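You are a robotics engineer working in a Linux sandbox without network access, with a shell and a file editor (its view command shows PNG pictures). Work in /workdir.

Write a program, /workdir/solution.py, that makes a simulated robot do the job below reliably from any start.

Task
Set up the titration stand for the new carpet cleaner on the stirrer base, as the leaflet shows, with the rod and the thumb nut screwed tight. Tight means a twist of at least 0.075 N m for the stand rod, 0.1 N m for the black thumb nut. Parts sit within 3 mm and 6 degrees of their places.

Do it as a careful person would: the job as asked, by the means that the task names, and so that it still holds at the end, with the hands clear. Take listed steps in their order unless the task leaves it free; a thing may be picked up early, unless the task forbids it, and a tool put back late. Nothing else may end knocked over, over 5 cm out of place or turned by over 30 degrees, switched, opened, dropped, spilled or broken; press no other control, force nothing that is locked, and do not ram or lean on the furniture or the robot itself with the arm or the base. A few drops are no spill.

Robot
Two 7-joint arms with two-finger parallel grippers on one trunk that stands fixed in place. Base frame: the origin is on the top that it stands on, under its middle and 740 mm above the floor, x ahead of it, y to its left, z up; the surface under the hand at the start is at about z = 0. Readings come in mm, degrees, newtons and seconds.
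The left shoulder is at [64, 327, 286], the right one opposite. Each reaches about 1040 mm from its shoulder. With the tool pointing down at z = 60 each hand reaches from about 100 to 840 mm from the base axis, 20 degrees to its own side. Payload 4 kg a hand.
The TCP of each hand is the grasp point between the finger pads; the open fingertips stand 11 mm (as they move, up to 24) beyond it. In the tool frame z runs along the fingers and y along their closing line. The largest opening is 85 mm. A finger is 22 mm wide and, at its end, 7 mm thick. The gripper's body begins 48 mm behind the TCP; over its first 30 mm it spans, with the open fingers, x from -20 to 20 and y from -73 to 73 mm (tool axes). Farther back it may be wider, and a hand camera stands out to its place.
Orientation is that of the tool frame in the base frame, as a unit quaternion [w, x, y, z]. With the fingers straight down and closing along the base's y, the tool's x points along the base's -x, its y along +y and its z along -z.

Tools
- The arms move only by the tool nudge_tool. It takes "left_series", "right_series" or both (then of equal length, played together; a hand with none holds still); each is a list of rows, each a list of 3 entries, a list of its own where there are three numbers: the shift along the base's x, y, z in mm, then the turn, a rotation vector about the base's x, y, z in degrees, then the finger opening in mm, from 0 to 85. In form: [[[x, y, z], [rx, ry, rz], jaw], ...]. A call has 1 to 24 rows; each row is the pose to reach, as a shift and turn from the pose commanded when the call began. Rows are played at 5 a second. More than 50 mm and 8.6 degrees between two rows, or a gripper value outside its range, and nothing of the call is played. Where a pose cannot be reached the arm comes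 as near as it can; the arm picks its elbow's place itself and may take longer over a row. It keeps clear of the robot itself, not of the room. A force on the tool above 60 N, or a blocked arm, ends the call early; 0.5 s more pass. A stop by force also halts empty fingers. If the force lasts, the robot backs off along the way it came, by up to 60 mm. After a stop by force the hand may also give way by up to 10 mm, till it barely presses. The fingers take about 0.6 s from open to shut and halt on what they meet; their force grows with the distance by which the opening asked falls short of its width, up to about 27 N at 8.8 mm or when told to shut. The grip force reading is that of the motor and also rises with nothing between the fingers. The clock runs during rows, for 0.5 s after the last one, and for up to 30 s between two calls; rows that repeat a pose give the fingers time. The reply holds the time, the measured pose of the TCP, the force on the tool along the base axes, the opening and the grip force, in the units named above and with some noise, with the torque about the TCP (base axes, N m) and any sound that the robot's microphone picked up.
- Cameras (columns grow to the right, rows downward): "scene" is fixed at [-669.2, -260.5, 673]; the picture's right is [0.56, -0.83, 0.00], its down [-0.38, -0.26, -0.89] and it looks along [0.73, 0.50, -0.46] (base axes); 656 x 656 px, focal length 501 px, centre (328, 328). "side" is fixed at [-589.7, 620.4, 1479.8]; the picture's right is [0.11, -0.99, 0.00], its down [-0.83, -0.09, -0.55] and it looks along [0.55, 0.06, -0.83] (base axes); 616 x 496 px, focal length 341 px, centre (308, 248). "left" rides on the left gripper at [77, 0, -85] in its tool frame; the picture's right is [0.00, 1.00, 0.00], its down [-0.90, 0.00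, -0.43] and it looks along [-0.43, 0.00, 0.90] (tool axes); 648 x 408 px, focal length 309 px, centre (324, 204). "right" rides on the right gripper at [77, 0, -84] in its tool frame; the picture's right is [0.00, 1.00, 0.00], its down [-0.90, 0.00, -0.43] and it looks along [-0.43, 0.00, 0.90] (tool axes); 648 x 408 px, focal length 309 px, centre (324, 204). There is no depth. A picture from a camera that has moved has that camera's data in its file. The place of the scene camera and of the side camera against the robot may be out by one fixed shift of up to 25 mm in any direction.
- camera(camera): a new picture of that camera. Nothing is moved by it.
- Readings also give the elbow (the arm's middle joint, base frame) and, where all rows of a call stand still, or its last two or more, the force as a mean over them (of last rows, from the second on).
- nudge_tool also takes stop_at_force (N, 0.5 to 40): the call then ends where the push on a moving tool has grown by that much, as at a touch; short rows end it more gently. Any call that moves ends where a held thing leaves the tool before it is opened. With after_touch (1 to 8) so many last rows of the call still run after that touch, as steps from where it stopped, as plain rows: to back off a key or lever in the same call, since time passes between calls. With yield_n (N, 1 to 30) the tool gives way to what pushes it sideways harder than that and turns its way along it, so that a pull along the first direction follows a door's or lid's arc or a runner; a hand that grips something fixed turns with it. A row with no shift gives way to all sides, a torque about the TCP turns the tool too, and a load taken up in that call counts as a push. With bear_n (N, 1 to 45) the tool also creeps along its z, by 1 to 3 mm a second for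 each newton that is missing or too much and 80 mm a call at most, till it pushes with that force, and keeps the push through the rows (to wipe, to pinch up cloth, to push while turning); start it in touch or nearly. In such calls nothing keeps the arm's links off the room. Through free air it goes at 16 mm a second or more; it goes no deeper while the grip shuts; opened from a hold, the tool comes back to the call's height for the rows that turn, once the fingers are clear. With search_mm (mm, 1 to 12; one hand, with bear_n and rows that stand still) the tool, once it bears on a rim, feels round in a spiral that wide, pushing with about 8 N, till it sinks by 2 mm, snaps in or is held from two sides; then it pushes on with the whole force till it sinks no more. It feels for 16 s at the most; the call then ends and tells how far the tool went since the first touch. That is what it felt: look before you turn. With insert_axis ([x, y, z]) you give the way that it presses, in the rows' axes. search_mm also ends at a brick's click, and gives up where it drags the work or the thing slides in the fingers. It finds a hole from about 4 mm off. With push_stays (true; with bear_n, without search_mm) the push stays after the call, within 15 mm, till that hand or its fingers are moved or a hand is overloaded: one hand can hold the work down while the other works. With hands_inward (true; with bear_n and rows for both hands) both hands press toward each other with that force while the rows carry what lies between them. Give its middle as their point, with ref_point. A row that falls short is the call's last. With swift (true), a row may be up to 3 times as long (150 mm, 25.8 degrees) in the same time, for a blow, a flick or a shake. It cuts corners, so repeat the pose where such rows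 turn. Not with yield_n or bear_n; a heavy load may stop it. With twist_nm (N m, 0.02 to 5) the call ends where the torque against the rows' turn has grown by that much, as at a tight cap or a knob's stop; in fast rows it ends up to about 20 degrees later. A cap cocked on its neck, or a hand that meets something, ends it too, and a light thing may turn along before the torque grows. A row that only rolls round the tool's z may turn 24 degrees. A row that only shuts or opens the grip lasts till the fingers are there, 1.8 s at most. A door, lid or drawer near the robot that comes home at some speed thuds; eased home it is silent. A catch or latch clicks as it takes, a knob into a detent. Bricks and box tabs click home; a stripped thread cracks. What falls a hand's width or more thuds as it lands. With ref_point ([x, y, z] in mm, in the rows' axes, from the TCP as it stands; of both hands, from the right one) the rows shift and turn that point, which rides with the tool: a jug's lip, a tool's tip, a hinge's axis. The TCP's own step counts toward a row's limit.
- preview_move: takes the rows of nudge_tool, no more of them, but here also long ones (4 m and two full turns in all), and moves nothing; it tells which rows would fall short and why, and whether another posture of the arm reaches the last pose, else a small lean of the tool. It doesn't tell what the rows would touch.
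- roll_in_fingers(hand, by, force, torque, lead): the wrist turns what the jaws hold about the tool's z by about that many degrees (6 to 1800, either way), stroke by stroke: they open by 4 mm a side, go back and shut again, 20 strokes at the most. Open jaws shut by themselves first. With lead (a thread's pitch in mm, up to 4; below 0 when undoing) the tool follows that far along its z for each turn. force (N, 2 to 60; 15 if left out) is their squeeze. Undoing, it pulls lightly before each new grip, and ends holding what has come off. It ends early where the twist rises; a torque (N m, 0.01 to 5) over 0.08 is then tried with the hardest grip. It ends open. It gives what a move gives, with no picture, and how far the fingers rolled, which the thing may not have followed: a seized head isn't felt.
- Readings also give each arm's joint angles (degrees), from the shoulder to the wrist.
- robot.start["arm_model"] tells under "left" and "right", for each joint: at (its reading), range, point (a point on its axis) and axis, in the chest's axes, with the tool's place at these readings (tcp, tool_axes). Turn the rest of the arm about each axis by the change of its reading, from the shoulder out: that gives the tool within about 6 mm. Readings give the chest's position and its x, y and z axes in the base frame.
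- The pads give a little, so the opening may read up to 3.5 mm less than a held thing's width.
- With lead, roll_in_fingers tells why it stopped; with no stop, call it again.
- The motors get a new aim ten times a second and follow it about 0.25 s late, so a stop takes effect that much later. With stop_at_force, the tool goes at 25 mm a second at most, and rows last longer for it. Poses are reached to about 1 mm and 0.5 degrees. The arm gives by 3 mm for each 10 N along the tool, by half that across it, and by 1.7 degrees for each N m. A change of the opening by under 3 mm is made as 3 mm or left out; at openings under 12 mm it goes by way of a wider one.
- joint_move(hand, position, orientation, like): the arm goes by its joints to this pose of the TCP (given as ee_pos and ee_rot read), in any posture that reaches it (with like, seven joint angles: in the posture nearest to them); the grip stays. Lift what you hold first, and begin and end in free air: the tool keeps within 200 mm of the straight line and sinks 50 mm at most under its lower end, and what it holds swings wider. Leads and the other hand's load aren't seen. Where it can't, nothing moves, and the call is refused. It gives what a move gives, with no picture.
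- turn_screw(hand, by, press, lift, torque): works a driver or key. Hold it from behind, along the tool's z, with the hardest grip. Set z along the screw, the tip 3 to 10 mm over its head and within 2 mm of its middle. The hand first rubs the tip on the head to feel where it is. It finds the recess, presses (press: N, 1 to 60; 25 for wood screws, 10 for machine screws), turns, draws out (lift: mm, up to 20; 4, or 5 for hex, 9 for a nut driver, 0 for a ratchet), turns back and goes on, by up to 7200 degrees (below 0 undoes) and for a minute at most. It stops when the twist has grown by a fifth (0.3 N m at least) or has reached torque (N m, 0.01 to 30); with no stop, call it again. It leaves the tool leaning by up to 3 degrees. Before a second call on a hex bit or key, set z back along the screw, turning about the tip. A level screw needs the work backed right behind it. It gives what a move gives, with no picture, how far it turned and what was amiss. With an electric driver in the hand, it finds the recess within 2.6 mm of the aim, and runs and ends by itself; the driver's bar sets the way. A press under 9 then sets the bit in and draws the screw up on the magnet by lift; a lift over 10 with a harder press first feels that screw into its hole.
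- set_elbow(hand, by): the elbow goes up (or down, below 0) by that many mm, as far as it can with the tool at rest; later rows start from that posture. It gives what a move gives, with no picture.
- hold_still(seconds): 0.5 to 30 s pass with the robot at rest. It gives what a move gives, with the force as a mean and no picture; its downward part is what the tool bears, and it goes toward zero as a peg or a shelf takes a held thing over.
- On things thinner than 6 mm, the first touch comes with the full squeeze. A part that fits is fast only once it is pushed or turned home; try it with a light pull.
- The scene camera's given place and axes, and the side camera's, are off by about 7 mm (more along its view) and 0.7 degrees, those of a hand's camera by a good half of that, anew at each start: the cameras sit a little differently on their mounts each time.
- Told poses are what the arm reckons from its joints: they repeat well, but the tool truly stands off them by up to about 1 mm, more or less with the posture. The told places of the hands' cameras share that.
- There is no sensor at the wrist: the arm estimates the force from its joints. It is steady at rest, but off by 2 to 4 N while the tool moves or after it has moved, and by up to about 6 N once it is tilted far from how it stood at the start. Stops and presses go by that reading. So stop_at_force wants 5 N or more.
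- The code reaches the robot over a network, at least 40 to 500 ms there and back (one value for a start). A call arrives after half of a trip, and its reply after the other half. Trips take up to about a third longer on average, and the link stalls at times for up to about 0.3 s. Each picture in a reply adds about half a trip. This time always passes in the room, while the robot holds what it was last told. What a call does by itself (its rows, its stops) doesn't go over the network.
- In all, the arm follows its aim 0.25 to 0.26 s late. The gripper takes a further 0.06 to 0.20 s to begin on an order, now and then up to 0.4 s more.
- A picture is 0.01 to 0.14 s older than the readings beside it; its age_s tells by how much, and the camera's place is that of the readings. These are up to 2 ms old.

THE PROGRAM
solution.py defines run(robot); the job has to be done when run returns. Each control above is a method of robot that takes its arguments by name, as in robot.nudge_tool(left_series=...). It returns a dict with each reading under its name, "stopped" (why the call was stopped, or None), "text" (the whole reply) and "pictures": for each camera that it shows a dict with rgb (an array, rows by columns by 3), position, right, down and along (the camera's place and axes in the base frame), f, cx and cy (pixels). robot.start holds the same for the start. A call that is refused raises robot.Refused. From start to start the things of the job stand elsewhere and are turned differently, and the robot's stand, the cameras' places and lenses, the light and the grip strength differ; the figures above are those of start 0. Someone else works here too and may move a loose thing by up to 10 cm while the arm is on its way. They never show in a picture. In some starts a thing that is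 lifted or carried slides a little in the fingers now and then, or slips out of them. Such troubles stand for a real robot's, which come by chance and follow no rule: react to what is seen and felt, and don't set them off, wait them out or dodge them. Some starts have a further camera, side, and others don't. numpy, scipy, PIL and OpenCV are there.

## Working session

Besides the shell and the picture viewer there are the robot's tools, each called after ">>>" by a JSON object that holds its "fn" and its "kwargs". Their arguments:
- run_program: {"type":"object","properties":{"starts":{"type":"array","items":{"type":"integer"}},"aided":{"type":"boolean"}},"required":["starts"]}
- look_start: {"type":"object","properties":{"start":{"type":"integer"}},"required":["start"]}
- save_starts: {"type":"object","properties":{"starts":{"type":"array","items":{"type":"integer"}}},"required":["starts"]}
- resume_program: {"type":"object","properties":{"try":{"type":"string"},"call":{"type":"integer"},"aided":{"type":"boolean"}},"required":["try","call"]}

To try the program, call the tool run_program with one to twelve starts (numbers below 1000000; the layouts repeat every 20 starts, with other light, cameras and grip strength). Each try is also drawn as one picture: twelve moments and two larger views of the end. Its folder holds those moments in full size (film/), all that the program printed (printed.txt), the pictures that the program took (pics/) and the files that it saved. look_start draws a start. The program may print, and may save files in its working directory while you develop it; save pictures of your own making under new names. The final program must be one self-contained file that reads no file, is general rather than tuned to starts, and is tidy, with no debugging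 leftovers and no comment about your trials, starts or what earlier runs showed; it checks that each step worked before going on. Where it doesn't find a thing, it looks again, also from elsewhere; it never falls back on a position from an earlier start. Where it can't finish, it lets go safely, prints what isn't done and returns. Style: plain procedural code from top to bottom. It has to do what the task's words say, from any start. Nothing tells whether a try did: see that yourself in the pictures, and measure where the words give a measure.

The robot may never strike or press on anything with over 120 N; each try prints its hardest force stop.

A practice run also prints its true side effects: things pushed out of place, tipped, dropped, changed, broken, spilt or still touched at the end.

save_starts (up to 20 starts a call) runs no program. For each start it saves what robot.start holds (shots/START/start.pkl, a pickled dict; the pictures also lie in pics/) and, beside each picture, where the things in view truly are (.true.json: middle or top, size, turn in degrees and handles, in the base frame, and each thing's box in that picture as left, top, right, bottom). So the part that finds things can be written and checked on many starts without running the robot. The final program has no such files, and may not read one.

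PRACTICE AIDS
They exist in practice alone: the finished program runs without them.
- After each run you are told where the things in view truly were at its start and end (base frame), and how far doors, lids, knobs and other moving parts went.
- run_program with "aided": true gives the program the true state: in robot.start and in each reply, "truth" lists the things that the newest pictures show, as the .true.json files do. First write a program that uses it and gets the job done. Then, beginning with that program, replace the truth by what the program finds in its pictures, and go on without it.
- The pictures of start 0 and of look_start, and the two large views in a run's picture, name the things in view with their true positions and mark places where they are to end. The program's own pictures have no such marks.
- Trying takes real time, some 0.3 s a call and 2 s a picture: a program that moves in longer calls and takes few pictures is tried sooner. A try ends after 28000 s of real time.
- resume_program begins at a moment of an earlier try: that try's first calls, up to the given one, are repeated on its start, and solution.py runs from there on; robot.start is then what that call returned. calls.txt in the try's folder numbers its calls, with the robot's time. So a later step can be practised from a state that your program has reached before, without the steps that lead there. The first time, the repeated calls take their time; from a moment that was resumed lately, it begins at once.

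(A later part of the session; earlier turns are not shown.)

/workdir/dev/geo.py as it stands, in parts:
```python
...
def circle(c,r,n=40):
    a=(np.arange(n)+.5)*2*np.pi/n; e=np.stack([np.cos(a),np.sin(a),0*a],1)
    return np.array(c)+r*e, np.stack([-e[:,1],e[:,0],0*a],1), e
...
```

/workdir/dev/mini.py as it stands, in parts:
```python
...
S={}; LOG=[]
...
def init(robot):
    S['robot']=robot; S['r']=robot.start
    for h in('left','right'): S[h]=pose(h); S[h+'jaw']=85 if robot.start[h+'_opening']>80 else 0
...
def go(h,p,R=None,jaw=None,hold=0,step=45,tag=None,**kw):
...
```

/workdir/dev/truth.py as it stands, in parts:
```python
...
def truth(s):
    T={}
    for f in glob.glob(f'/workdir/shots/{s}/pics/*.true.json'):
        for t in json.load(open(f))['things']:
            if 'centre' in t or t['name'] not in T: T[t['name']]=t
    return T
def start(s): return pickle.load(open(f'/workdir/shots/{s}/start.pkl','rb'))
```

```bash
cd /workdir; cat dev/geo.py; cat dev/fitparts.py; cat dev/truth.py
```

```text
# offline geometry tools
import numpy as np, cv2, json, glob, pickle
from scipy.spatial.transform import Rotation as Rot
from scipy.optimize import least_squares
from scipy.ndimage import map_coordinates, gaussian_filter
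def mkview(p):
    A=np.array([p['right'],p['down'],p['along']]).T
    u,_,vt=np.linalg.svd(A); A=u@vt
    im=gaussian_filter(p['rgb'].astype(float),(0.6,0.6,0))
    return dict(pos=np.array(p['position'],float),A=A,f=p['f'],c=np.array([p['cx'],p['cy']])-0.5,rgb=p['rgb'],im=im)
def loadpic(path):
    p=json.load(open(path[:-4]+'.json')); p['rgb']=cv2.imread(path)[:,:,::-1].copy(); return mkview(p)
def campose(v,cal): return v['pos']+v['A']@cal[:3], v['A']@Rot.from_rotvec(np.radians(cal[3:6])).as_matrix()
def proj(v,cal,P):
    o,A=campose(v,cal); Q=(P-o)@A; xy=Q[:,:2]/Q[:,2:]
    r2=(xy**2).sum(1,keepdims=True)
    c=v['c']+(cal[8:10] if len(cal)>8 else 0)
    return c+v['f']*(1+cal[6]/100)*xy*(1+cal[7]/100*r2)
def ray(v,cal,px):
    o,A=campose(v,cal); c=v['c']+(cal[8:10] if len(cal)>8 else 0)
    d=(np.array(px,float)-c)/(v['f']*(1+cal[6]/100)); xy=d.copy()
    for _ in range(6): xy=d/(1+cal[7]/100*(xy**2).sum(-1,keepdims=True))
    return o,np.concatenate([xy,np.ones(xy.shape[:-1]+(1,))],-1)@A.T
def onz(v,cal,px,z):
    o,d=ray(v,cal,px); return o+d*((z-o[2])/d[...,2:])
def circle(c,r,n=40):
    a=(np.arange(n)+.5)*2*np.pi/n; e=np.stack([np.cos(a),np.sin(a),0*a],1)
    return np.array(c)+r*e, np.stack([-e[:,1],e[:,0],0*a],1), e
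def seg(a,b,n=25):
    a=np.array(a,float);b=np.array(b,float);t=np.linspace(.08,.92,n)[:,None]
    return a+(b-a)*t,np.tile((b-a)/np.linalg.norm(b-a),(n,1))
def sides(c,r,z0,z1,eye,n=10):
    d=eye[:2]-np.array(c); L=np.linalg.norm(d); a0=np.arctan2(d[1],d[0]); da=np.arccos(min(r/L,1))
    out=[]
    for s in(1,-1):
        x=np.array(c)+r*np.array([np.cos(a0+s*da),np.sin(a0+s*da)])
        out.append(seg([*x,z0],[*x,z1],n))
    return np.vstack([o[0] for o in out]),np.vstack([o[1] for o in out])
def fingermask(px):
    x=np.abs(px[:,0]-324); return (px[:,1]>225)&((x>85)|(px[:,1]>330))
def search(v,px,nrm,R):
    t=np.arange(-R-1,R+1.01,.5)
    S=px[:,None]+nrm[:,None]*t[None,:,None]
    prof=np.stack([map_coordinates(v['im'][:,:,c],[S[...,1],S[...,0]],order=1,mode='nearest') for c in range(3)],-1)
    g=np.linalg.norm(prof[:,2:]-prof[:,:-2],axis=-1); tt=t[1:-1]
    k=np.argmax(g[:,1:-1]*np.exp(-.5*(tt[1:-1]/R)**2),1)+1; i=np.arange(len(k))
    a,b,c=g[i,k-1],g[i,k],g[i,k+1]; den=a-2*b+c
    off=tt[k]+.5*np.clip(.5*(a-c)/np.where(den<-1e-6,den,-1e9),-1,1)
    ok=(b>=a)&(b>=c)&(b>8)
    return off,ok
def fit(views,x0,model,calof,ranges=(8,5,3,2,1.5),prior=None,mask=fingermask,verbose=True):
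    """model(x,view,eye)-> P,T,visible"""
    x=np.array(x0,float)
    for R in ranges:
        obs=[]
        for v in views:
            cal=calof(x,v); eye=campose(v,cal)[0]
            P,T,vis=model(x,v,eye); px=proj(v,cal,P); d=proj(v,cal,P+.1*T)-px; d/=np.linalg.norm(d,axis=1,keepdims=True)+1e-12
            n=np.stack([d[:,1],-d[:,0]],1); off,ok=search(v,px,n,R)
            ok&=vis&(px[:,0]>4)&(px[:,0]<644)&(px[:,1]>4)&(px[:,1]<404)
            if mask: ok&=~mask(px)
            obs.append((ok,px+n*off[:,None],n,eye))
        def res(x,split=False):
            o=[]
            for v,(ok,q,n,eye) in zip(views,obs):
                o.append(((proj(v,calof(x,v),model(x,v,eye)[0])-q)*n).sum(1)[ok])
            if split: return o
            if prior: o.append(prior(x))
            return np.concatenate(o)
        s=least_squares(res,x,loss='cauchy',f_scale=max(.3,R/5),diff_step=None,x_scale='jac',max_nfev=12); x=s.x
    if verbose: print('med abs',[round(float(np.median(np.abs(o))),2) if len(o) else None for o in res(x,True)])
    return x
def overlay(v,cal,P,box=None,s=3):
    px=proj(v,cal,P)
    if box is None:
        lo=np.maximum(px.min(0)-12,0).astype(int); hi=np.minimum(px.max(0)+12,[648,408]).astype(int); box=(*lo,*hi)
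    im=cv2.resize(v['rgb'][box[1]:box[3],box[0]:box[2],::-1],None,fx=s,fy=s,interpolation=cv2.INTER_CUBIC)
    for p in (px-box[:2]+.5)*s-.5: cv2.circle(im,(int(round(p[0])),int(round(p[1]))),1,(255,0,255),-1)
    return im
def tile(ims,path='/workdir/dev/m.png',W=1900):
    x=y=h=0;pos=[]
    for im in ims:
        if x+im.shape[1]>W and x>0: x=0;y+=h;h=0
        pos.append((x,y));x+=im.shape[1]+2;h=max(h,im.shape[0]+2)
    C=np.zeros((y+h,max(p[0]+im.shape[1] for p,im in zip(pos,ims)),3),np.uint8)
    for (x,y),im in zip(pos,ims): C[y:y+im.shape[0],x:x+im.shape[1]]=im
    cv2.imwrite(path,C)
import sys; sys.path.insert(0,'/workdir/dev')
from geo import *
np.set_printoptions(precision=2,suppress=True,linewidth=150)
L=pickle.load(open('/workdir/runs/006_start2/log.pkl','rb'))
V=[mkview(l[2]) for l in L]
OLD=[loadpic(f) for f in sorted(glob.glob('/workdir/runs/004_start2/pics/0*_*.png')) if '000' not in f[-14:]]
def cyl(c,r,z0,z1,e,top=True,bot=True):
    out=[]
    P,T,n=circle([*c,z1],r,28); out.append((P,T,(((e-P)*n).sum(1)<0)&top|(top==2)))
    P,T,n=circle([*c,z0],r,28); out.append((P,T,(((e-P)*n).sum(1)>0)&bool(bot)))
    P,T=sides(c,r,z0,z1,e); out.append((P,T,np.ones(len(P),bool)))
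    return out
def hole(c,r,z,e=None):
    P,T,n=circle([*c,z],r,24); return [(P,T,np.ones(len(P),bool))]
def rect(W,D0,D1,H,e):
    out=[]
    for a,b,vis in [((-W,D0),(W,D0),e[1]>D0),((W,D0),(W,D1),e[0]<W),((W,D1),(-W,D1),e[1]<D1),((-W,D1),(-W,D0),e[0]>-W)]:
        P,T=seg([*a,H],[*b,H]); out.append((P,T,np.full(len(P),vis)))
    return out
def run(views,cal,g0,fn,ranges=(6,4,3,2,1.5),fixed={},s=3,show=2,freecal=False):
    names=list(g0)
    def model(x,v,eye):
        g=dict(zip(names,x[8:]),**fixed); R=Rot.from_euler('z',g['yaw'],degrees=True).as_matrix(); o=np.array([g['X'],g['Y'],0]); e=(eye-o)@R
        out=fn(g,e)
        return np.vstack([a[0] for a in out])@R.T+o,np.vstack([a[1] for a in out])@R.T,np.concatenate([a[2] for a in out]).astype(bool)
    x0=np.r_[cal,list(g0.values())]
    x=fit(views,x0,model,lambda x,v:x[:8],ranges=ranges,prior=lambda x:np.r_[(x[:8]-cal)*(.03 if freecal else 300),(x[8:]-x0[8:])*.02])
    print(dict(zip(names,x[8:].round(2).tolist())))
    ims=[]
    for v in views[:show]:
        P,T,vis=model(x,v,campose(v,x[:8])[0]); ims.append(overlay(v,x[:8],P[vis],s=s))
    return x,ims
def base(g,e):
    out=rect(80,-95,95,45,e)
    for c,r,h in [((0,g['rv']),35,g['rh']),((g['cu'],g['cv']),g['cr'],g['ch']),((-g['cu'],g['cv']),g['cr'],g['ch'])]: out+=cyl(c,r,45,45+h,e)[:2]
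    P,T=sides((0,g['pv']),3,50,145,e); out.append((P,T,np.full(len(P),np.hypot(e[0],e[1]-g['pv'])>25)))
    return out
if __name__=='__main__':
    g0=dict(X=314.4,Y=-95,yaw=-90,rv=-20,rh=14,cu=58.4,cv=-63.4,cr=17.2,ch=17.5,pv=29)
    x,im=run(V[:8],np.zeros(8),g0,base,(12,8,6,4,3,2,1.5),freecal=True); cl=x[:8]; print(cl); bl=x[8:11]
    VR=[mkview(l[2]) for l in pickle.load(open('/workdir/runs/005_start2/log.pkl','rb'))[:16]]
    x,im=run(VR,np.zeros(8),g0,base,(12,8,6,4,3,2,1.5),freecal=True); cr=x[:8]; print(cr); br=x[8:11]
    np.save('/workdir/dev/cal2.npy',np.array([cl,cr]))
    ims=[]
    x,im=run([V[7],V[6],V[1],V[2],V[3]],cl,dict(su=0,sv=72,r=3,h=55),lambda g,e:cyl((g['su'],g['sv']),g['r'],45,g['h'],e,top=2),fixed=dict(X=bl[0],Y=bl[1],yaw=bl[2]),s=6); ims+=im
    def head(g,e):
        return rect(g['W'],-g['D'],g['D'],g['H'],e)+hole((0,g['v1']),g['r1'],g['H'])+hole((0,g['v2']),g['r2'],g['H'])+hole((0,g['v3']),g['r3'],g['H'])+hole((g['u4'],g['v4']),g['r4'],g['H'])+hole((g['u5'],g['v5']),g['r5'],g['H'])
    x,im=run(V[13:16]+[OLD[7]],cl,dict(X=143,Y=167,yaw=117,W=29,D=67.5,H=20,v1=52,r1=6.5,v2=9,r2=3.5,v3=-20,r3=8,u4=-14,v4=-47,r4=9.5,u5=16,v5=-47,r5=6),head); ims+=im
    x,im=run(V[11:13]+[OLD[8]],cl,dict(X=442,Y=61,yaw=-159,W=15,D=51,H=12,v1=36,r1=7,v2=-36,r2=7),lambda g,e:rect(g['W'],-g['D'],g['D'],g['H'],e)+hole((0,g['v1']),g['r1'],g['H'])+hole((0,g['v2']),g['r2'],g['H'])); ims+=im
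    x,im=run(V[16:19],cl,dict(X=151,Y=350,r=12,h=81,ri=6.6),lambda g,e:cyl((0,0),g['r'],0,g['h'],e)+hole((0,0),g['ri'],g['h']),fixed=dict(yaw=0)); ims+=im[:1]
    x,im=run(V[35:37]+[OLD[6]],cr,dict(X=220,Y=-259,r=15,h=20,ri=4),lambda g,e:cyl((0,0),g['r'],0,g['h'],e)+hole((0,0),g['ri'],g['h']),fixed=dict(yaw=0),s=4); ims+=im[:1]
    tile(ims)
import json,glob,pickle
def truth(s):
    T={}
    for f in glob.glob(f'/workdir/shots/{s}/pics/*.true.json'):
        for t in json.load(open(f))['things']:
            if 'centre' in t or t['name'] not in T: T[t['name']]=t
    return T
def start(s): return pickle.load(open(f'/workdir/shots/{s}/start.pkl','rb'))
```

```bash
cd /workdir; cat > /tmp/l.py <<'E'
import sys; sys.path.insert(0,'dev')
from truth import *
import numpy as np
T=truth(2)
for k,v in T.items(): print(k,{a:b for a,b in v.items() if a not in('name','box')})
s=start(2); print(s.keys()); print(s['arm_model']['left'])
E
python3 /tmp/l.py; ls shots/2/pics; cat runs/009_start2/printed.txt | cut -c1-260 | head -40
```

```text
titration beaker {'centre': [365.0, 334.0, 41.0], 'size': [61.0, 60.0, 81.0], 'yaw': 12.0, 'tilt': 0, 'foot_top_z': [0.0, 81.0]}
large stir bar {'centre': [305.0, 44.0, 4.0], 'size': [29.0, 8.0, 8.0], 'yaw': -113.0, 'tilt': 0, 'foot_top_z': [0.0, 8.0]}
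long red spacer {'centre': [151.0, 350.0, 41.0], 'size': [24.0, 24.0, 81.0], 'yaw': -112.0, 'tilt': 0, 'foot_top_z': [0.0, 81.0]}
short black spacer {'centre': [487.0, 271.0, 25.0], 'size': [24.0, 24.0, 49.0], 'yaw': 32.0, 'tilt': 0, 'foot_top_z': [0.0, 49.0]}
electrode head {'centre': [143.0, 167.0, 10.0], 'size': [58.0, 135.0, 20.0], 'yaw': 117.0, 'tilt': 0, 'foot_top_z': [0.0, 20.0]}
plug-head pH electrode {'centre': [355.0, -395.0, 77.0], 'size': [18.0, 18.0, 134.0], 'yaw': -90.0, 'tilt': 0, 'foot_top_z': [10.0, 144.0]}
temperature probe {'centre': [355.0, -445.0, 78.0], 'size': [14.0, 14.0, 128.0], 'yaw': -90.0, 'tilt': 0, 'foot_top_z': [14.0, 142.0]}
short burette {'centre': [359.0, -295.0, 140.0], 'size': [20.0, 29.0, 164.0], 'yaw': -90.0, 'tilt': 0, 'foot_top_z': [58.0, 222.0]}
burette arm {'centre': [442.0, 61.0, 6.0], 'size': [30.0, 102.0, 12.0], 'yaw': -159.0, 'tilt': 0, 'foot_top_z': [0.0, 12.0]}
burette funnel {'centre': [355.0, -345.0, 98.0], 'size': [36.0, 36.0, 48.0], 'yaw': -90.0, 'tilt': 0, 'foot_top_z': [74.0, 122.0]}
green cleaner vial {'centre': [373.0, 264.0, 33.0], 'size': [25.0, 25.0, 66.0], 'yaw': 178.0, 'tilt': 0, 'foot_top_z': [0.0, 66.0]}
yellow cleaner vial {'centre': [355.0, 405.0, 33.0], 'size': [25.0, 25.0, 66.0], 'yaw': 38.0, 'tilt': 0, 'foot_top_z': [0.0, 66.0]}
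stand rod {'centre': [355.0, -245.0, 98.0], 'size': [12.0, 12.0, 183.0], 'yaw': -90.0, 'tilt': 0, 'foot_top_z': [6.0, 189.0]}
black thumb nut {'centre': [220.0, -259.0, 10.0], 'size': [30.0, 30.0, 20.0], 'yaw': 174.0, 'tilt': 0, 'foot_top_z': [0.0, 20.0]}
leaflet {'centre': [616.0, 75.0, 133.0], 'size': [420.0, 193.0, 265.0], 'yaw': -90.0, 'tilt': 0, 'foot_top_z': [0.0, 265.0]}
titration stirrer base {'centre': [308.0, -95.0, 75.0], 'size': [160.0, 203.0, 150.0], 'yaw': -90.0, 'tilt': 0, 'foot_top_z': [0.0, 151.0]}
dict_keys(['stopped', 'text', 'time_s', 'left_ee_pos', 'left_ee_rot', 'left_ft_force', 'left_ft_torque', 'left_opening', 'left_grasp_force', 'left_joint angles', 'left_elbow', 'right_ee_pos', 'right_ee_rot', 'right_ft_force', 'right_ft_torque', 'right_opening', 'right_grasp_force', 'right_joint angles', 'right_elbow', 'chest position', 'chest axes', 'pictures', 'arm_model'])
{'at': [28.35, 13.35, -14.25, 87.98, 3.33, 79.01, 137.15], 'range': [[-175.0, 175.0], [-126.0, 126.0], [-175.0, 175.0], [2.0, 145.0], [-175.0, 175.0], [-117.0, 117.0], [-175.0, 175.0]], 'point': [[60.0, 330.0, -128.3], [62.6, 334.7, 0.0], [108.3, 317.3, 204.7], [146.8, 289.5, 409.8], [292.5, 145.6, 370.7], [368.7, 74.7, 350.6], [368.7, 74.4, 183.2]], 'axis': [[0.0, 0.0, -1.0], [0.4749, 0.8801, 0.0], [0.2032, -0.1096, 0.973], [0.6711, 0.7392, -0.0569], [0.7197, -0.6679, -0.1894], [0.6803, 0.733, 0.0002], [0.0011, -0.0008, -1.0]], 'slides': [False, False, False, False, False, False, False], 'tcp': [368.9, 74.3, 41.1], 'tool_axes': [[-1.0, 0.0002, -0.0011], [0.0002, 1.0, -0.0008], [0.0011, -0.0008, -1.0]]}
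000_left.json
000_left.png
000_left.true.json
000_right.json
000_right.png
000_right.true.json
000_scene.json
000_scene.png
000_scene.true.json
000_side.json
000_side.png
000_side.true.json
up t 187.1 at [384.6 -95.4 322.5] err [-0.1 -0.1  0.9] [ 0.02 -0.16  0.  ] F [0.4, -0.1, 0.3] op 30.0 0.1 None {"right joints allow a turn about the tool's z of": [120.0, -280.0]}
away t 191.8 at [ 329.9 -329.5  360.1] err [-0.1  0.5  0.1] [0.11 0.11 0.11] F [-1.0, -1.5, 0.5] op 85.2 0.0 None {"right joints allow a turn about the tool's z of": [0.0, -350.0]}
set_elbow {'by': 200} t 192.8 at [ 329.9 -329.5  360. ] F [-1.0, -1.4, 0.5] T [0.18, 0.02, 0.16] op 85.2 None {'right hand out of reach, approached as far as the arm can': 'row 1'} -175.3
l t 195.9 at [400.3 129.8 249.9] err [ 0.3 -0.2 -0.1] [ 0.32 -0.    0.  ] F [-4.2, 1.6, -1.6] op 30.8 0.1 None {"left joints allow a turn about the tool's z of": [180.0, -300.0]}
set_elbow {'by': 200} t 196.9 at [400.3 129.8 249.9] F [-3.5, 2.0, -1.0] T [-0.29, -0.44, 0.11] op 30.8 None {'left hand out of reach, approached as far as the arm can': 'row 1'} 57.8
r t 198.8 at [ 329.7 -330.   360. ] err [-0.3  0.   0. ] [-0.06 -0.15  0.03] F [1.3, -0.6, -0.6] op 85.2 0.1 None {"right joints allow a turn about the tool's z of": [40.0, -310.0]}
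joint_move {'position': [400.0, -77.11212848074699, 370.2565659442224], 'orientation': [0.34281217006065995, -0.618449525877659, 0.6184495258776591, 0.3428121700606599]} t 202.9 at [400.1 -77.2 370.6] F [0.1, -1.3, -0.7] T [0.14, -0.13, 0.03] op 85.2 None {} -
[-31.2, 13.1, -35.3, 110.6, -55.9, 68.2, -66.5]
l t 206.3 at [400.  130.4 249.7] err [ 0.   0.4 -0.3] [-0.23 -0.23  0.  ] F [-3.0, 1.7, -1.5] op 30.8 0.1 None {"left joints allow a turn about the tool's z of": [270.0, -210.0]}
l t 209.7 at [399.6 130.3 250.1] err [-0.4  0.3  0.1] [ 0.32 -0.    0.16] F [-1.4, 2.1, -1.8] op 85.2 0.0 None {"left joints allow a turn about the tool's z of": [360.0, -120.0]}
joint_move {'position': [330, -330, 360], 'orientation': [0.0, 0.0, 1.0, 0.0]} t 217.3 at [ 329.9 -330.1  360.2] F [0.8, 0.2, 0.3] T [0.0, 0.27, -0.04] op 85.2 None {} -139.7
a t 220.0 at [329.3 330.6 249.9] err [-0.7  0.6 -0.1] [-0.31 -0.37 -0.02] F [-2.7, 0.3, -0.9] op 44.9 0.0 None {"left joints allow a turn about the tool's z of": [270.0, -160.0]}
pre t 221.8 at [186.1 357.3 139.2] err [-0.98  0.4   0.37] [-0.05 -0.06 -0.24] F [-1.1, 1.1, 1.1] op 44.9 0.0 None {"left joints allow a turn about the tool's z of": [290.0, -240.0]}
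   TRUE long red spacer [151.0, 350.0, 41.0] -112.0 0 [0.0, 81.0]
at t 223.8 at [156.6 352.7  79.3] err [-0.48  0.8   0.47] [-0.03 -0.21 -0.24] F [-1.8, 0.8, 0.5] op 44.9 0.0 None {"left joints allow a turn about the tool's z of": [280.0, -280.0]}
   TRUE long red spacer [151.0, 350.0, 41.0] -112.0 0 [0.0, 81.0]
grip t 225.8 at [156.7 352.7  78.9] err [-0.38  0.8   0.07] [-0.03 -0.21 -0.24] F [-1.8, 0.2, 0.4] op 22.8 42.5 None {'left_mean force': [-1.81, 0.21, 0.54], 'right_mean force': [0.62, 0.21, 0.27], "left joints allow a turn about the tool's z of": [280.0, -280
   TRUE long red spacer [151.0, 352.0, 41.0] -107.0 1 [0.0, 82.0]
lift t 227.3 at [186.7 352.3 179.6] err [-0.38  0.4   0.77] [ 0.09 -0.31 -0.27] F [-1.9, -0.1, 0.2] op 22.8 42.8 None {"left joints allow a turn about the tool's z of": [180.0, -210.0]}
lift t 229.2 at [349.2 250.  329.7] err [-0.8  0.  -0.3] [ 0.09 -0.31 -0.27] F [-0.9, 1.3, -1.1] op 22.8 43.0 None {"left joints allow a turn about the tool's z of": [200.0, -190.0]}
   TRUE long red spacer [344.0, 249.0, 291.0] -107.0 0 [251.0, 332.0]
over t 232.0 at [389.  -89.6 319.1] err [-0.55 -0.14  0.27] [-0.   -0.13 -0.17] F [-2.1, 3.6, 0.4] op 22.8 42.7 None {"left joints allow a turn about the tool's z of": [260.0, -110.0]}
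   TRUE long red spacer [386.0, -93.0, 281.0] -62.0 0 [240.0, 321.0]
   TRUE electrode head [143.0, 167.0, 10.0] 117.0 0 [0.0, 20.0]
   TRUE plug-head pH electrode [355.0, -395.0, 77.0] -90.0 0 [10.0, 144.0]
   TRUE stand rod [385.0, -95.0, 137.0] -84.0 0 [45.0, 228.0]
thread t 234.2 at [389.6 -89.2 288.5] err [ 0.05  0.26 -0.33] [ 0.05 -0.23 -0.15] F [-4.4, 1.4, -1.6] op 22.8 42.8 None {"left joints allow a turn about the tool's z of": [320.0, -120.0]}
   TRUE long red spacer [386.0, -93.0, 250.0] -62.0 0 [209.0, 291.0]
down t 241.5 at [388.4 -90.2 141.1] err [-1.15 -0.74 20.27] [ 0.05 -0.23 -0.15] F [-0.8, -0.1, -0.4] op 22.8 43.1 stopped in row 16 (left hand): the force on the tool changed by as much as was asked; the commanded pose now lies on the row's line, as far along 
   TRUE long red spacer [385.0, -94.0, 103.0] -62.0 0 [62.0, 143.0]
89.8134377002716
```

>>> {"fn": "look_start", "kwargs": {"start": 0}}

```text
time_s: 0.0
left_ee_pos: [386.0, 250.4, 343.1]
left_ee_rot: [0.0, -0.001, 1.0, 0.0]
left_ft_force: [0.0, 0.0, 0.0]
left_ft_torque: [0.0, 0.0, 0.0]
left_opening: 85.2
left_grasp_force: 0.0
left_joint angles: [126.4, -33.0, 75.4, 97.8, 31.8, 91.3, 127.1]
left_elbow: [201.0, 504.0, 642.0]
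right_ee_pos: [452.1, -84.1, 310.4]
right_ee_rot: [0.0, -0.001, 1.0, 0.0]
right_ft_force: [0.0, 0.0, 0.0]
right_ft_torque: [0.0, 0.0, 0.0]
right_opening: 85.2
right_grasp_force: 0.0
right_joint angles: [17.1, 23.2, -22.8, 78.6, 8.9, 80.0, 140.3]
right_elbow: [217.9, -287.0, 674.1]
chest position: [-0.0, 0.2, 285.9]
chest axes: [[1.0, 0.0, 0.0], [0.0, 1.0, 0.0], [0.0, 0.0, 1.0]]
pictures: runs/015_start0/pics/000_scene.png, runs/015_start0/pics/000_right.png, runs/015_start0/pics/000_left.png, runs/015_start0/pics/000_side.png
```

View /workdir/runs/015_start0/pics/000_side.png

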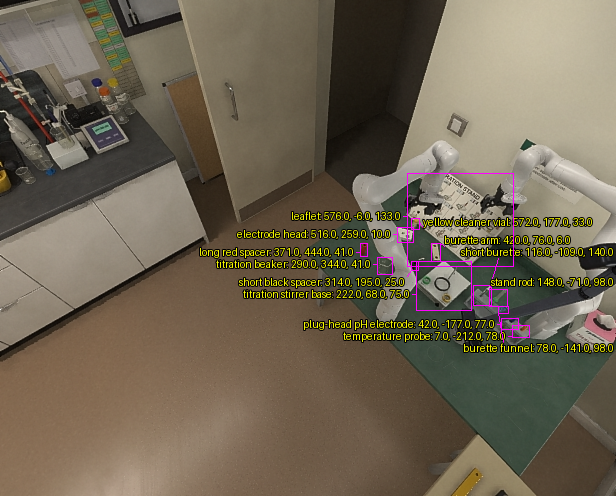

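View /workdir/runs/015_start0/pics/000_scene.png

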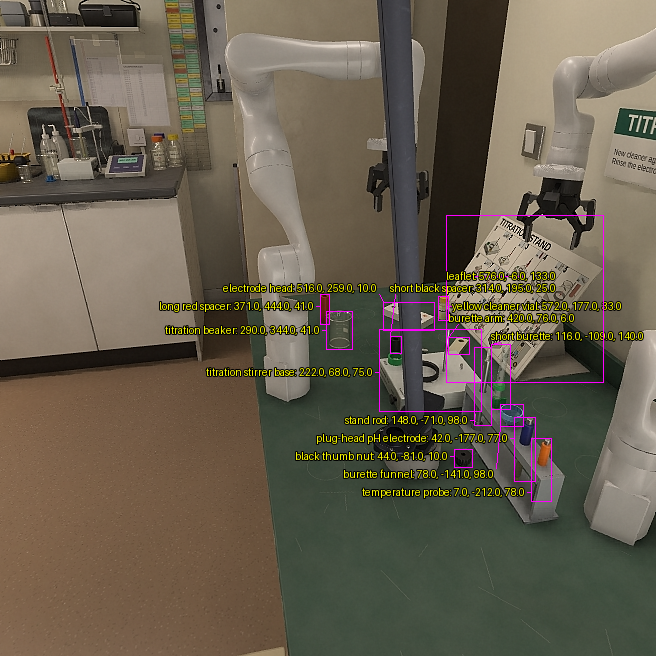

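```bash
cd /workdir; cat > /tmp/l.py <<'E'
import sys; sys.path.insert(0,'dev')
from truth import *
import numpy as np, cv2
# top view map of all layouts in robot frame
ims=[]
for s in range(20):
    T=truth(s); st=start(s)
    im=np.full((470,380,3),255,np.uint8); k=1/3.2
    def P(x,y): return (int(230-y*k)-40,int(300-x*k))
    for y in(330,-330): cv2.circle(im,P(60,y),int(50*k),(0,0,0),1); cv2.circle(im,P(60,y),int(238*k),(200,200,200),1)
    cv2.circle(im,P(0,0),int(55*k),(0,0,0),1)
    for n,t in T.items():
        if 'centre' not in t: continue
        c=t['centre']; sz=t['size']; a=np.radians(t['yaw']); R=np.array([[np.cos(a),-np.sin(a)],[np.sin(a),np.cos(a)]])
        pts=[P(*(np.array(c[:2])+R@np.array([i*sz[0]/2,j*sz[1]/2]))) for i,j in((1,1),(1,-1),(-1,-1),(-1,1))]
        col={'long red spacer':(0,0,255),'green cleaner vial':(0,160,0),'yellow cleaner vial':(0,200,220),'titration beaker':(255,150,0),'black thumb nut':(200,0,200)}.get(n,(80,80,80))
        cv2.polylines(im,[np.array(pts)],True,col,1)
    cv2.putText(im,str(s)+' n=%d'%len(T),(5,15),0,.5,(0,0,0))
    ims.append(im[20:380])
cv2.imwrite('dev/m.png',np.vstack([np.hstack(ims[i*5:i*5+5]) for i in range(4)]))
E
python3 /tmp/l.py
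```

```text
Traceback (most recent call last):
  File "/tmp/l.py", line 14, in <module>
    c=t['centre']; sz=t['size']; a=np.radians(t['yaw']); R=np.array([[np.cos(a),-np.sin(a)],[np.sin(a),np.cos(a)]])
                      ~^^^^^^^^
KeyError: 'size'
```

View /workdir/dev/m.png

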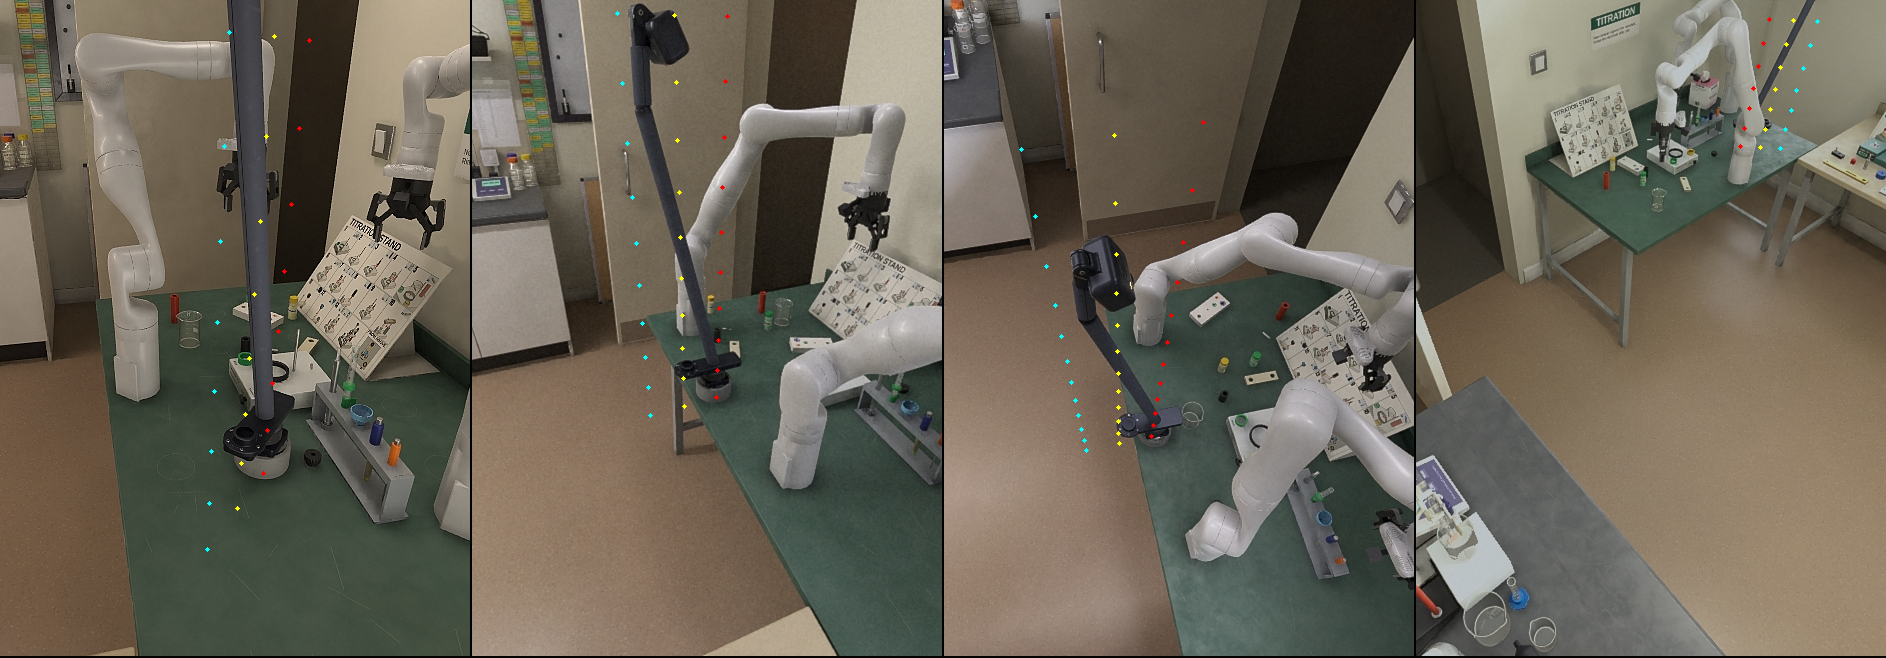

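```bash
cd /workdir; sed -i "s/if 'centre' not in t: continue/if 'size' not in t or 'centre' not in t: print(s,n,t); continue/" /tmp/l.py; python3 /tmp/l.py | cut -c1-200
```

```text
8 light switch rocker {'name': 'light switch rocker', 'centre': [838.0, 82.0, 453.0], 'handles': [[838.0, 81.0, 433.0]], 'moves': 'turns', 'axis': [-0.71, -0.71, 0.0], 'pivot': [839.0, 81.0, 453.0], '
10 light switch rocker {'name': 'light switch rocker', 'centre': [735.0, 350.0, 453.0], 'handles': [[735.0, 350.0, 433.0]], 'moves': 'turns', 'axis': [0.0, -1.0, 0.0], 'pivot': [736.0, 350.0, 453.0], 
15 light switch rocker {'name': 'light switch rocker', 'centre': [838.0, 82.0, 453.0], 'handles': [[838.0, 81.0, 433.0]], 'moves': 'turns', 'axis': [-0.71, -0.71, 0.0], 'pivot': [839.0, 81.0, 453.0], 
```

View /workdir/dev/m.png

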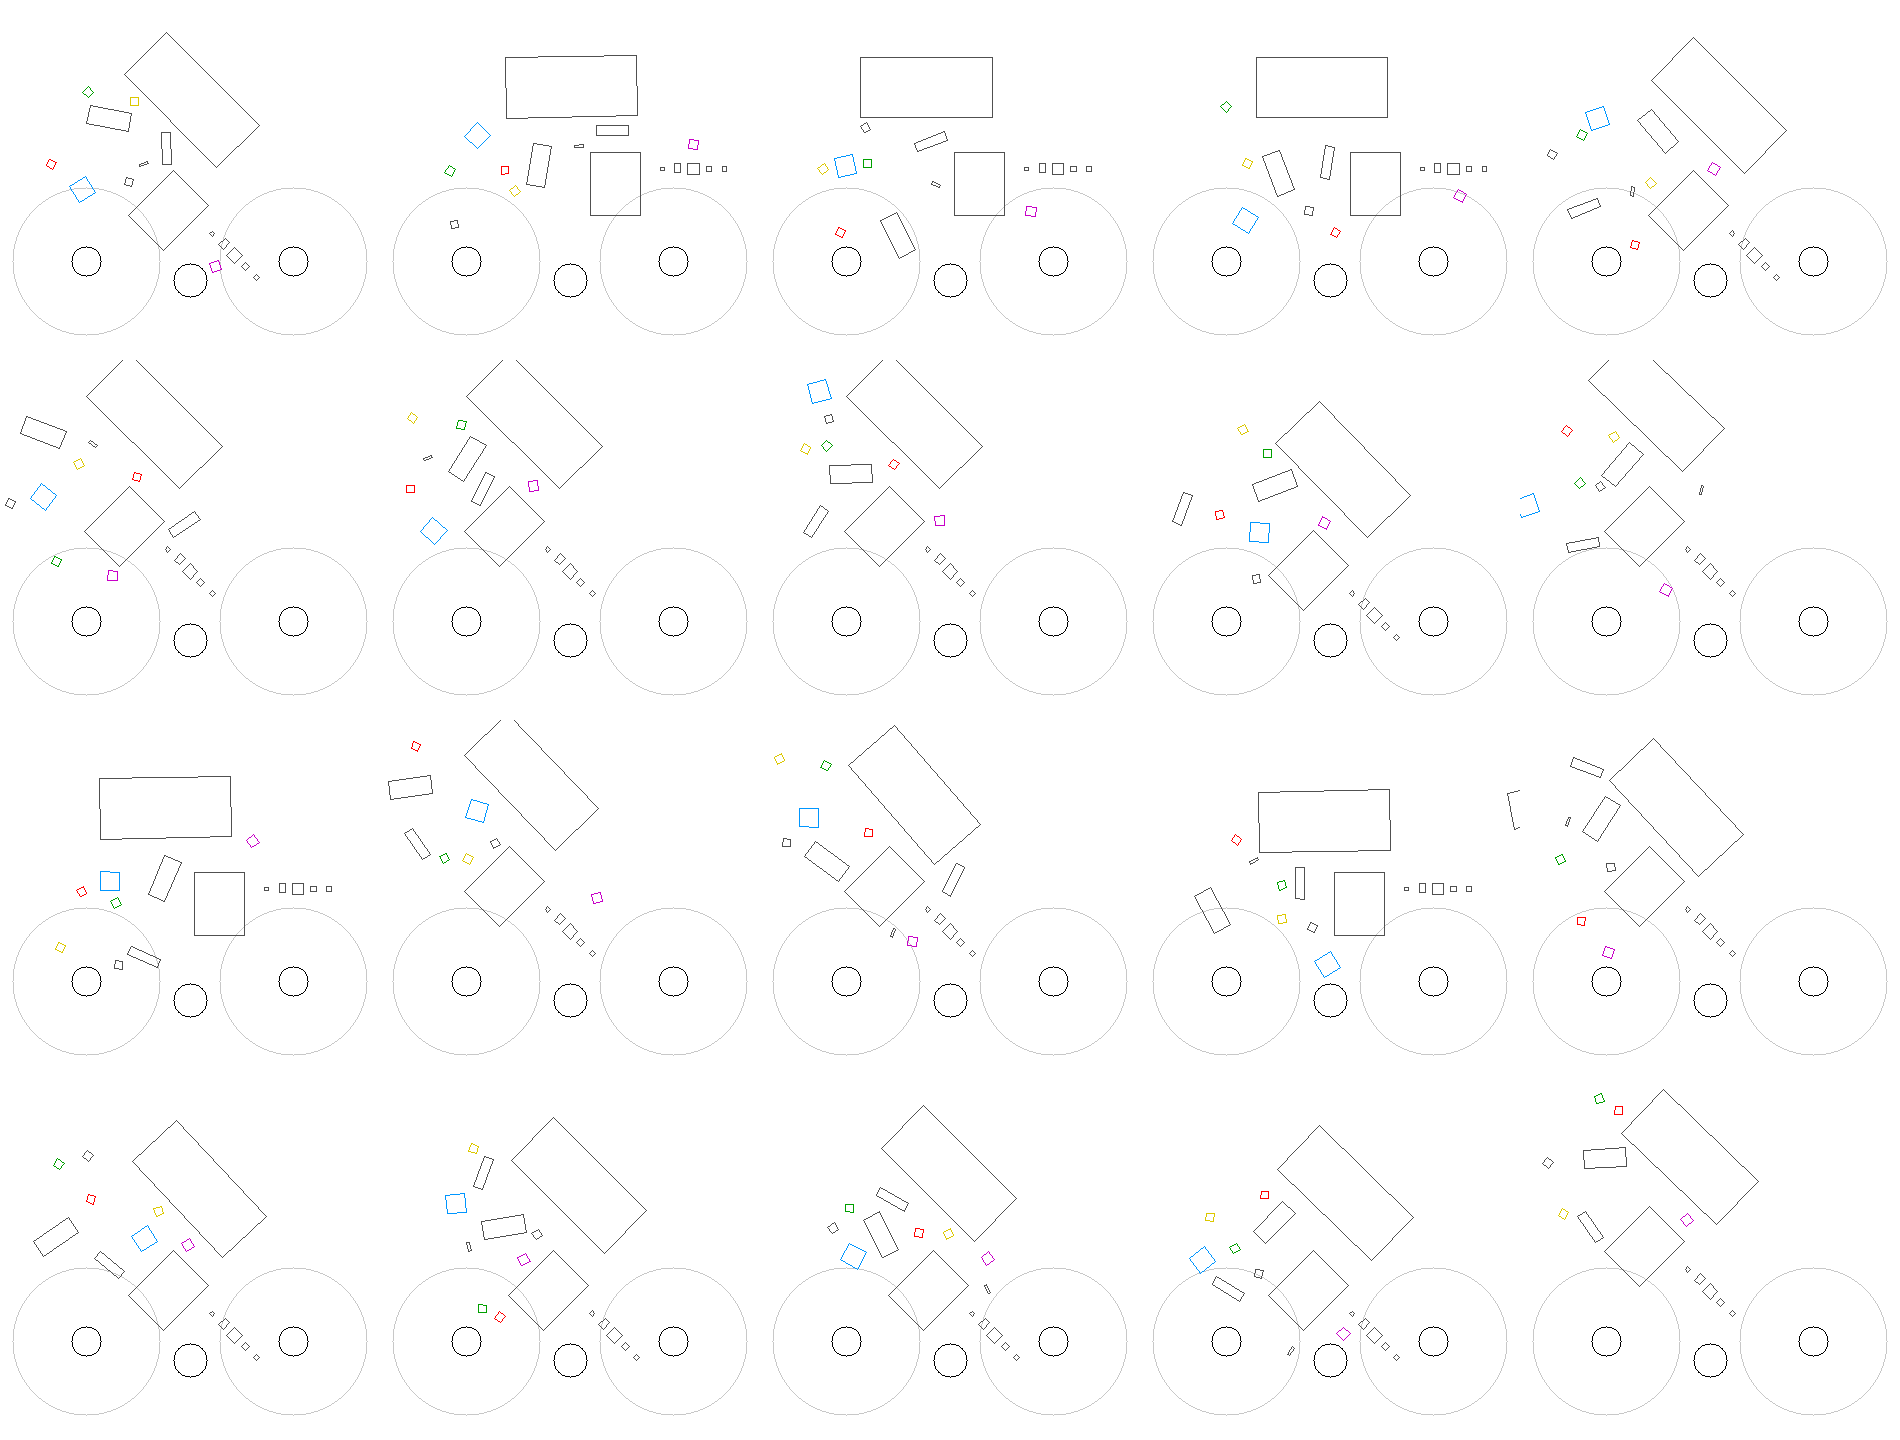

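```bash
cd /workdir; cat dev/mini.py - > solution.py <<'E'
def run(robot):
    init(robot); t0=time.time()
    p=S['left'][0].copy()
    for i in range(6):
        go('left',p+[0,0,60]); go('left',p)
    t1=time.time()
    for i in range(3): robot.camera(camera='left')
    print(time.strftime('%H:%M:%S',time.gmtime(t0)),round(t1-t0,1),round(time.time()-t1,1),S['r']['time_s'])
E
python3 - <<'E'
import sys; sys.path.insert(0,'dev')
from truth import *
for s in range(20):
    r=start(s); print(s,r['left_ee_pos'],r['left_joint angles'],r['right_ee_pos'],r['right_joint angles'])
E
```

```text
0 [386.0, 250.4, 343.1] [126.4, -33.0, 75.4, 97.8, 31.8, 91.3, 127.1] [452.1, -84.1, 310.4] [17.1, 23.2, -22.8, 78.6, 8.9, 80.0, 140.3]
1 [459.4, 23.3, 377.6] [32.6, 27.3, -9.0, 58.2, 4.1, 94.8, 139.7] [367.6, -276.0, 332.3] [117.4, -32.0, 71.5, 102.7, 30.2, 88.8, 130.4]
2 [368.9, 74.2, 326.9] [28.4, 13.4, -14.3, 88.0, 3.3, 79.0, 137.1] [434.0, -328.0, 271.8] [-52.4, 42.7, -93.9, 99.1, 42.7, 85.9, 133.5]
3 [459.5, -13.4, 377.6] [41.4, 30.7, 1.8, 52.1, -1.0, 97.2, 140.1] [437.4, -537.1, 377.2] [1.3, 18.4, 44.4, 75.9, -12.7, 90.7, -138.5]
4 [415.7, 350.4, 295.7] [116.9, -42.7, 76.4, 101.8, 41.2, 90.3, 135.1] [375.9, 7.7, 309.2] [47.3, 21.4, 0.8, 79.4, -0.3, 79.3, 133.5]
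5 [414.2, 606.4, 334.8] [-22.3, 19.4, 23.1, 78.8, -7.6, 83.3, -134.9] [374.8, 33.7, 312.0] [49.4, 23.9, 0.7, 75.1, -0.3, 81.0, 131.3]
6 [422.5, 622.9, 303.1] [-25.0, 22.4, 21.3, 80.2, -8.2, 78.9, -133.7] [374.9, 27.3, 285.7] [48.4, 24.0, 0.0, 79.8, 0.0, 76.3, 131.6]
7 [420.5, 345.1, 349.9] [116.4, -35.7, 78.2, 93.0, 35.0, 94.4, 142.1] [375.4, -22.0, 353.2] [44.3, 17.6, 0.1, 76.8, 0.0, 85.6, 135.9]
8 [466.5, 279.2, 293.9] [-39.7, 34.8, -78.8, 90.1, 34.5, 83.6, 139.2] [446.1, -110.2, 296.4] [7.8, 22.5, -32.0, 84.0, 12.0, 76.9, 139.5]
9 [435.4, 613.5, 287.3] [-21.5, 23.8, 23.8, 81.5, -9.6, 76.8, -134.3] [370.2, 69.0, 247.9] [52.4, 29.2, 0.6, 78.6, -0.4, 72.2, 128.3]
10 [458.3, 33.9, 377.7] [34.0, 25.9, -4.5, 60.1, 1.9, 94.1, 142.1] [384.2, -383.7, 323.9] [107.3, -42.2, 68.6, 101.7, 39.0, 95.1, 138.9]
11 [494.7, 386.5, 310.9] [30.5, 23.9, 57.3, 85.4, -20.2, 81.5, -152.7] [376.2, 0.4, 293.6] [45.6, 21.1, -0.7, 82.7, 0.3, 76.0, 133.8]
12 [423.8, 625.8, 317.9] [-24.6, 22.5, 22.6, 77.4, -8.5, 81.7, -133.2] [372.3, 47.0, 247.4] [49.3, 27.3, -1.5, 81.8, 0.8, 71.0, 129.2]
13 [455.0, -63.1, 378.3] [39.3, 37.2, -14.9, 41.6, 9.2, 102.0, 130.7] [377.1, -444.7, 325.6] [52.6, 17.7, 94.3, 100.5, -18.0, 81.2, -135.3]
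14 [473.2, 520.3, 289.2] [0.6, 23.2, 38.1, 84.7, -14.4, 77.0, -141.6] [375.8, 12.4, 352.5] [48.0, 21.1, 1.4, 71.9, -0.5, 87.0, 133.4]
15 [469.0, 274.9, 284.1] [-23.2, 20.8, -43.0, 91.3, 14.7, 73.6, 157.9] [441.3, -131.5, 272.5] [7.9, 20.8, -27.3, 90.1, 9.9, 71.5, 143.1]
16 [465.1, 281.8, 346.9] [-39.4, 29.6, -76.1, 82.5, 28.7, 89.7, 145.1] [443.5, -117.6, 289.5] [5.2, 22.5, -34.5, 85.9, 12.9, 75.7, 139.2]
17 [440.9, 317.9, 349.8] [-50.0, 38.3, -96.2, 86.6, 38.3, 96.4, 137.2] [455.9, -65.9, 283.0] [24.9, 24.8, -13.6, 80.0, 6.0, 75.8, 141.4]
18 [457.6, 293.5, 352.7] [133.1, -43.7, 77.1, 86.2, 43.5, 101.6, 130.1] [373.8, -41.4, 346.3] [36.4, 16.0, -8.3, 80.5, 2.3, 83.6, 135.4]
19 [484.2, 568.5, 306.6] [-9.4, 26.4, 32.9, 75.6, -14.2, 82.0, -138.5] [376.0, 15.2, 312.1] [47.0, 22.1, -0.5, 77.8, 0.2, 80.1, 132.4]
```

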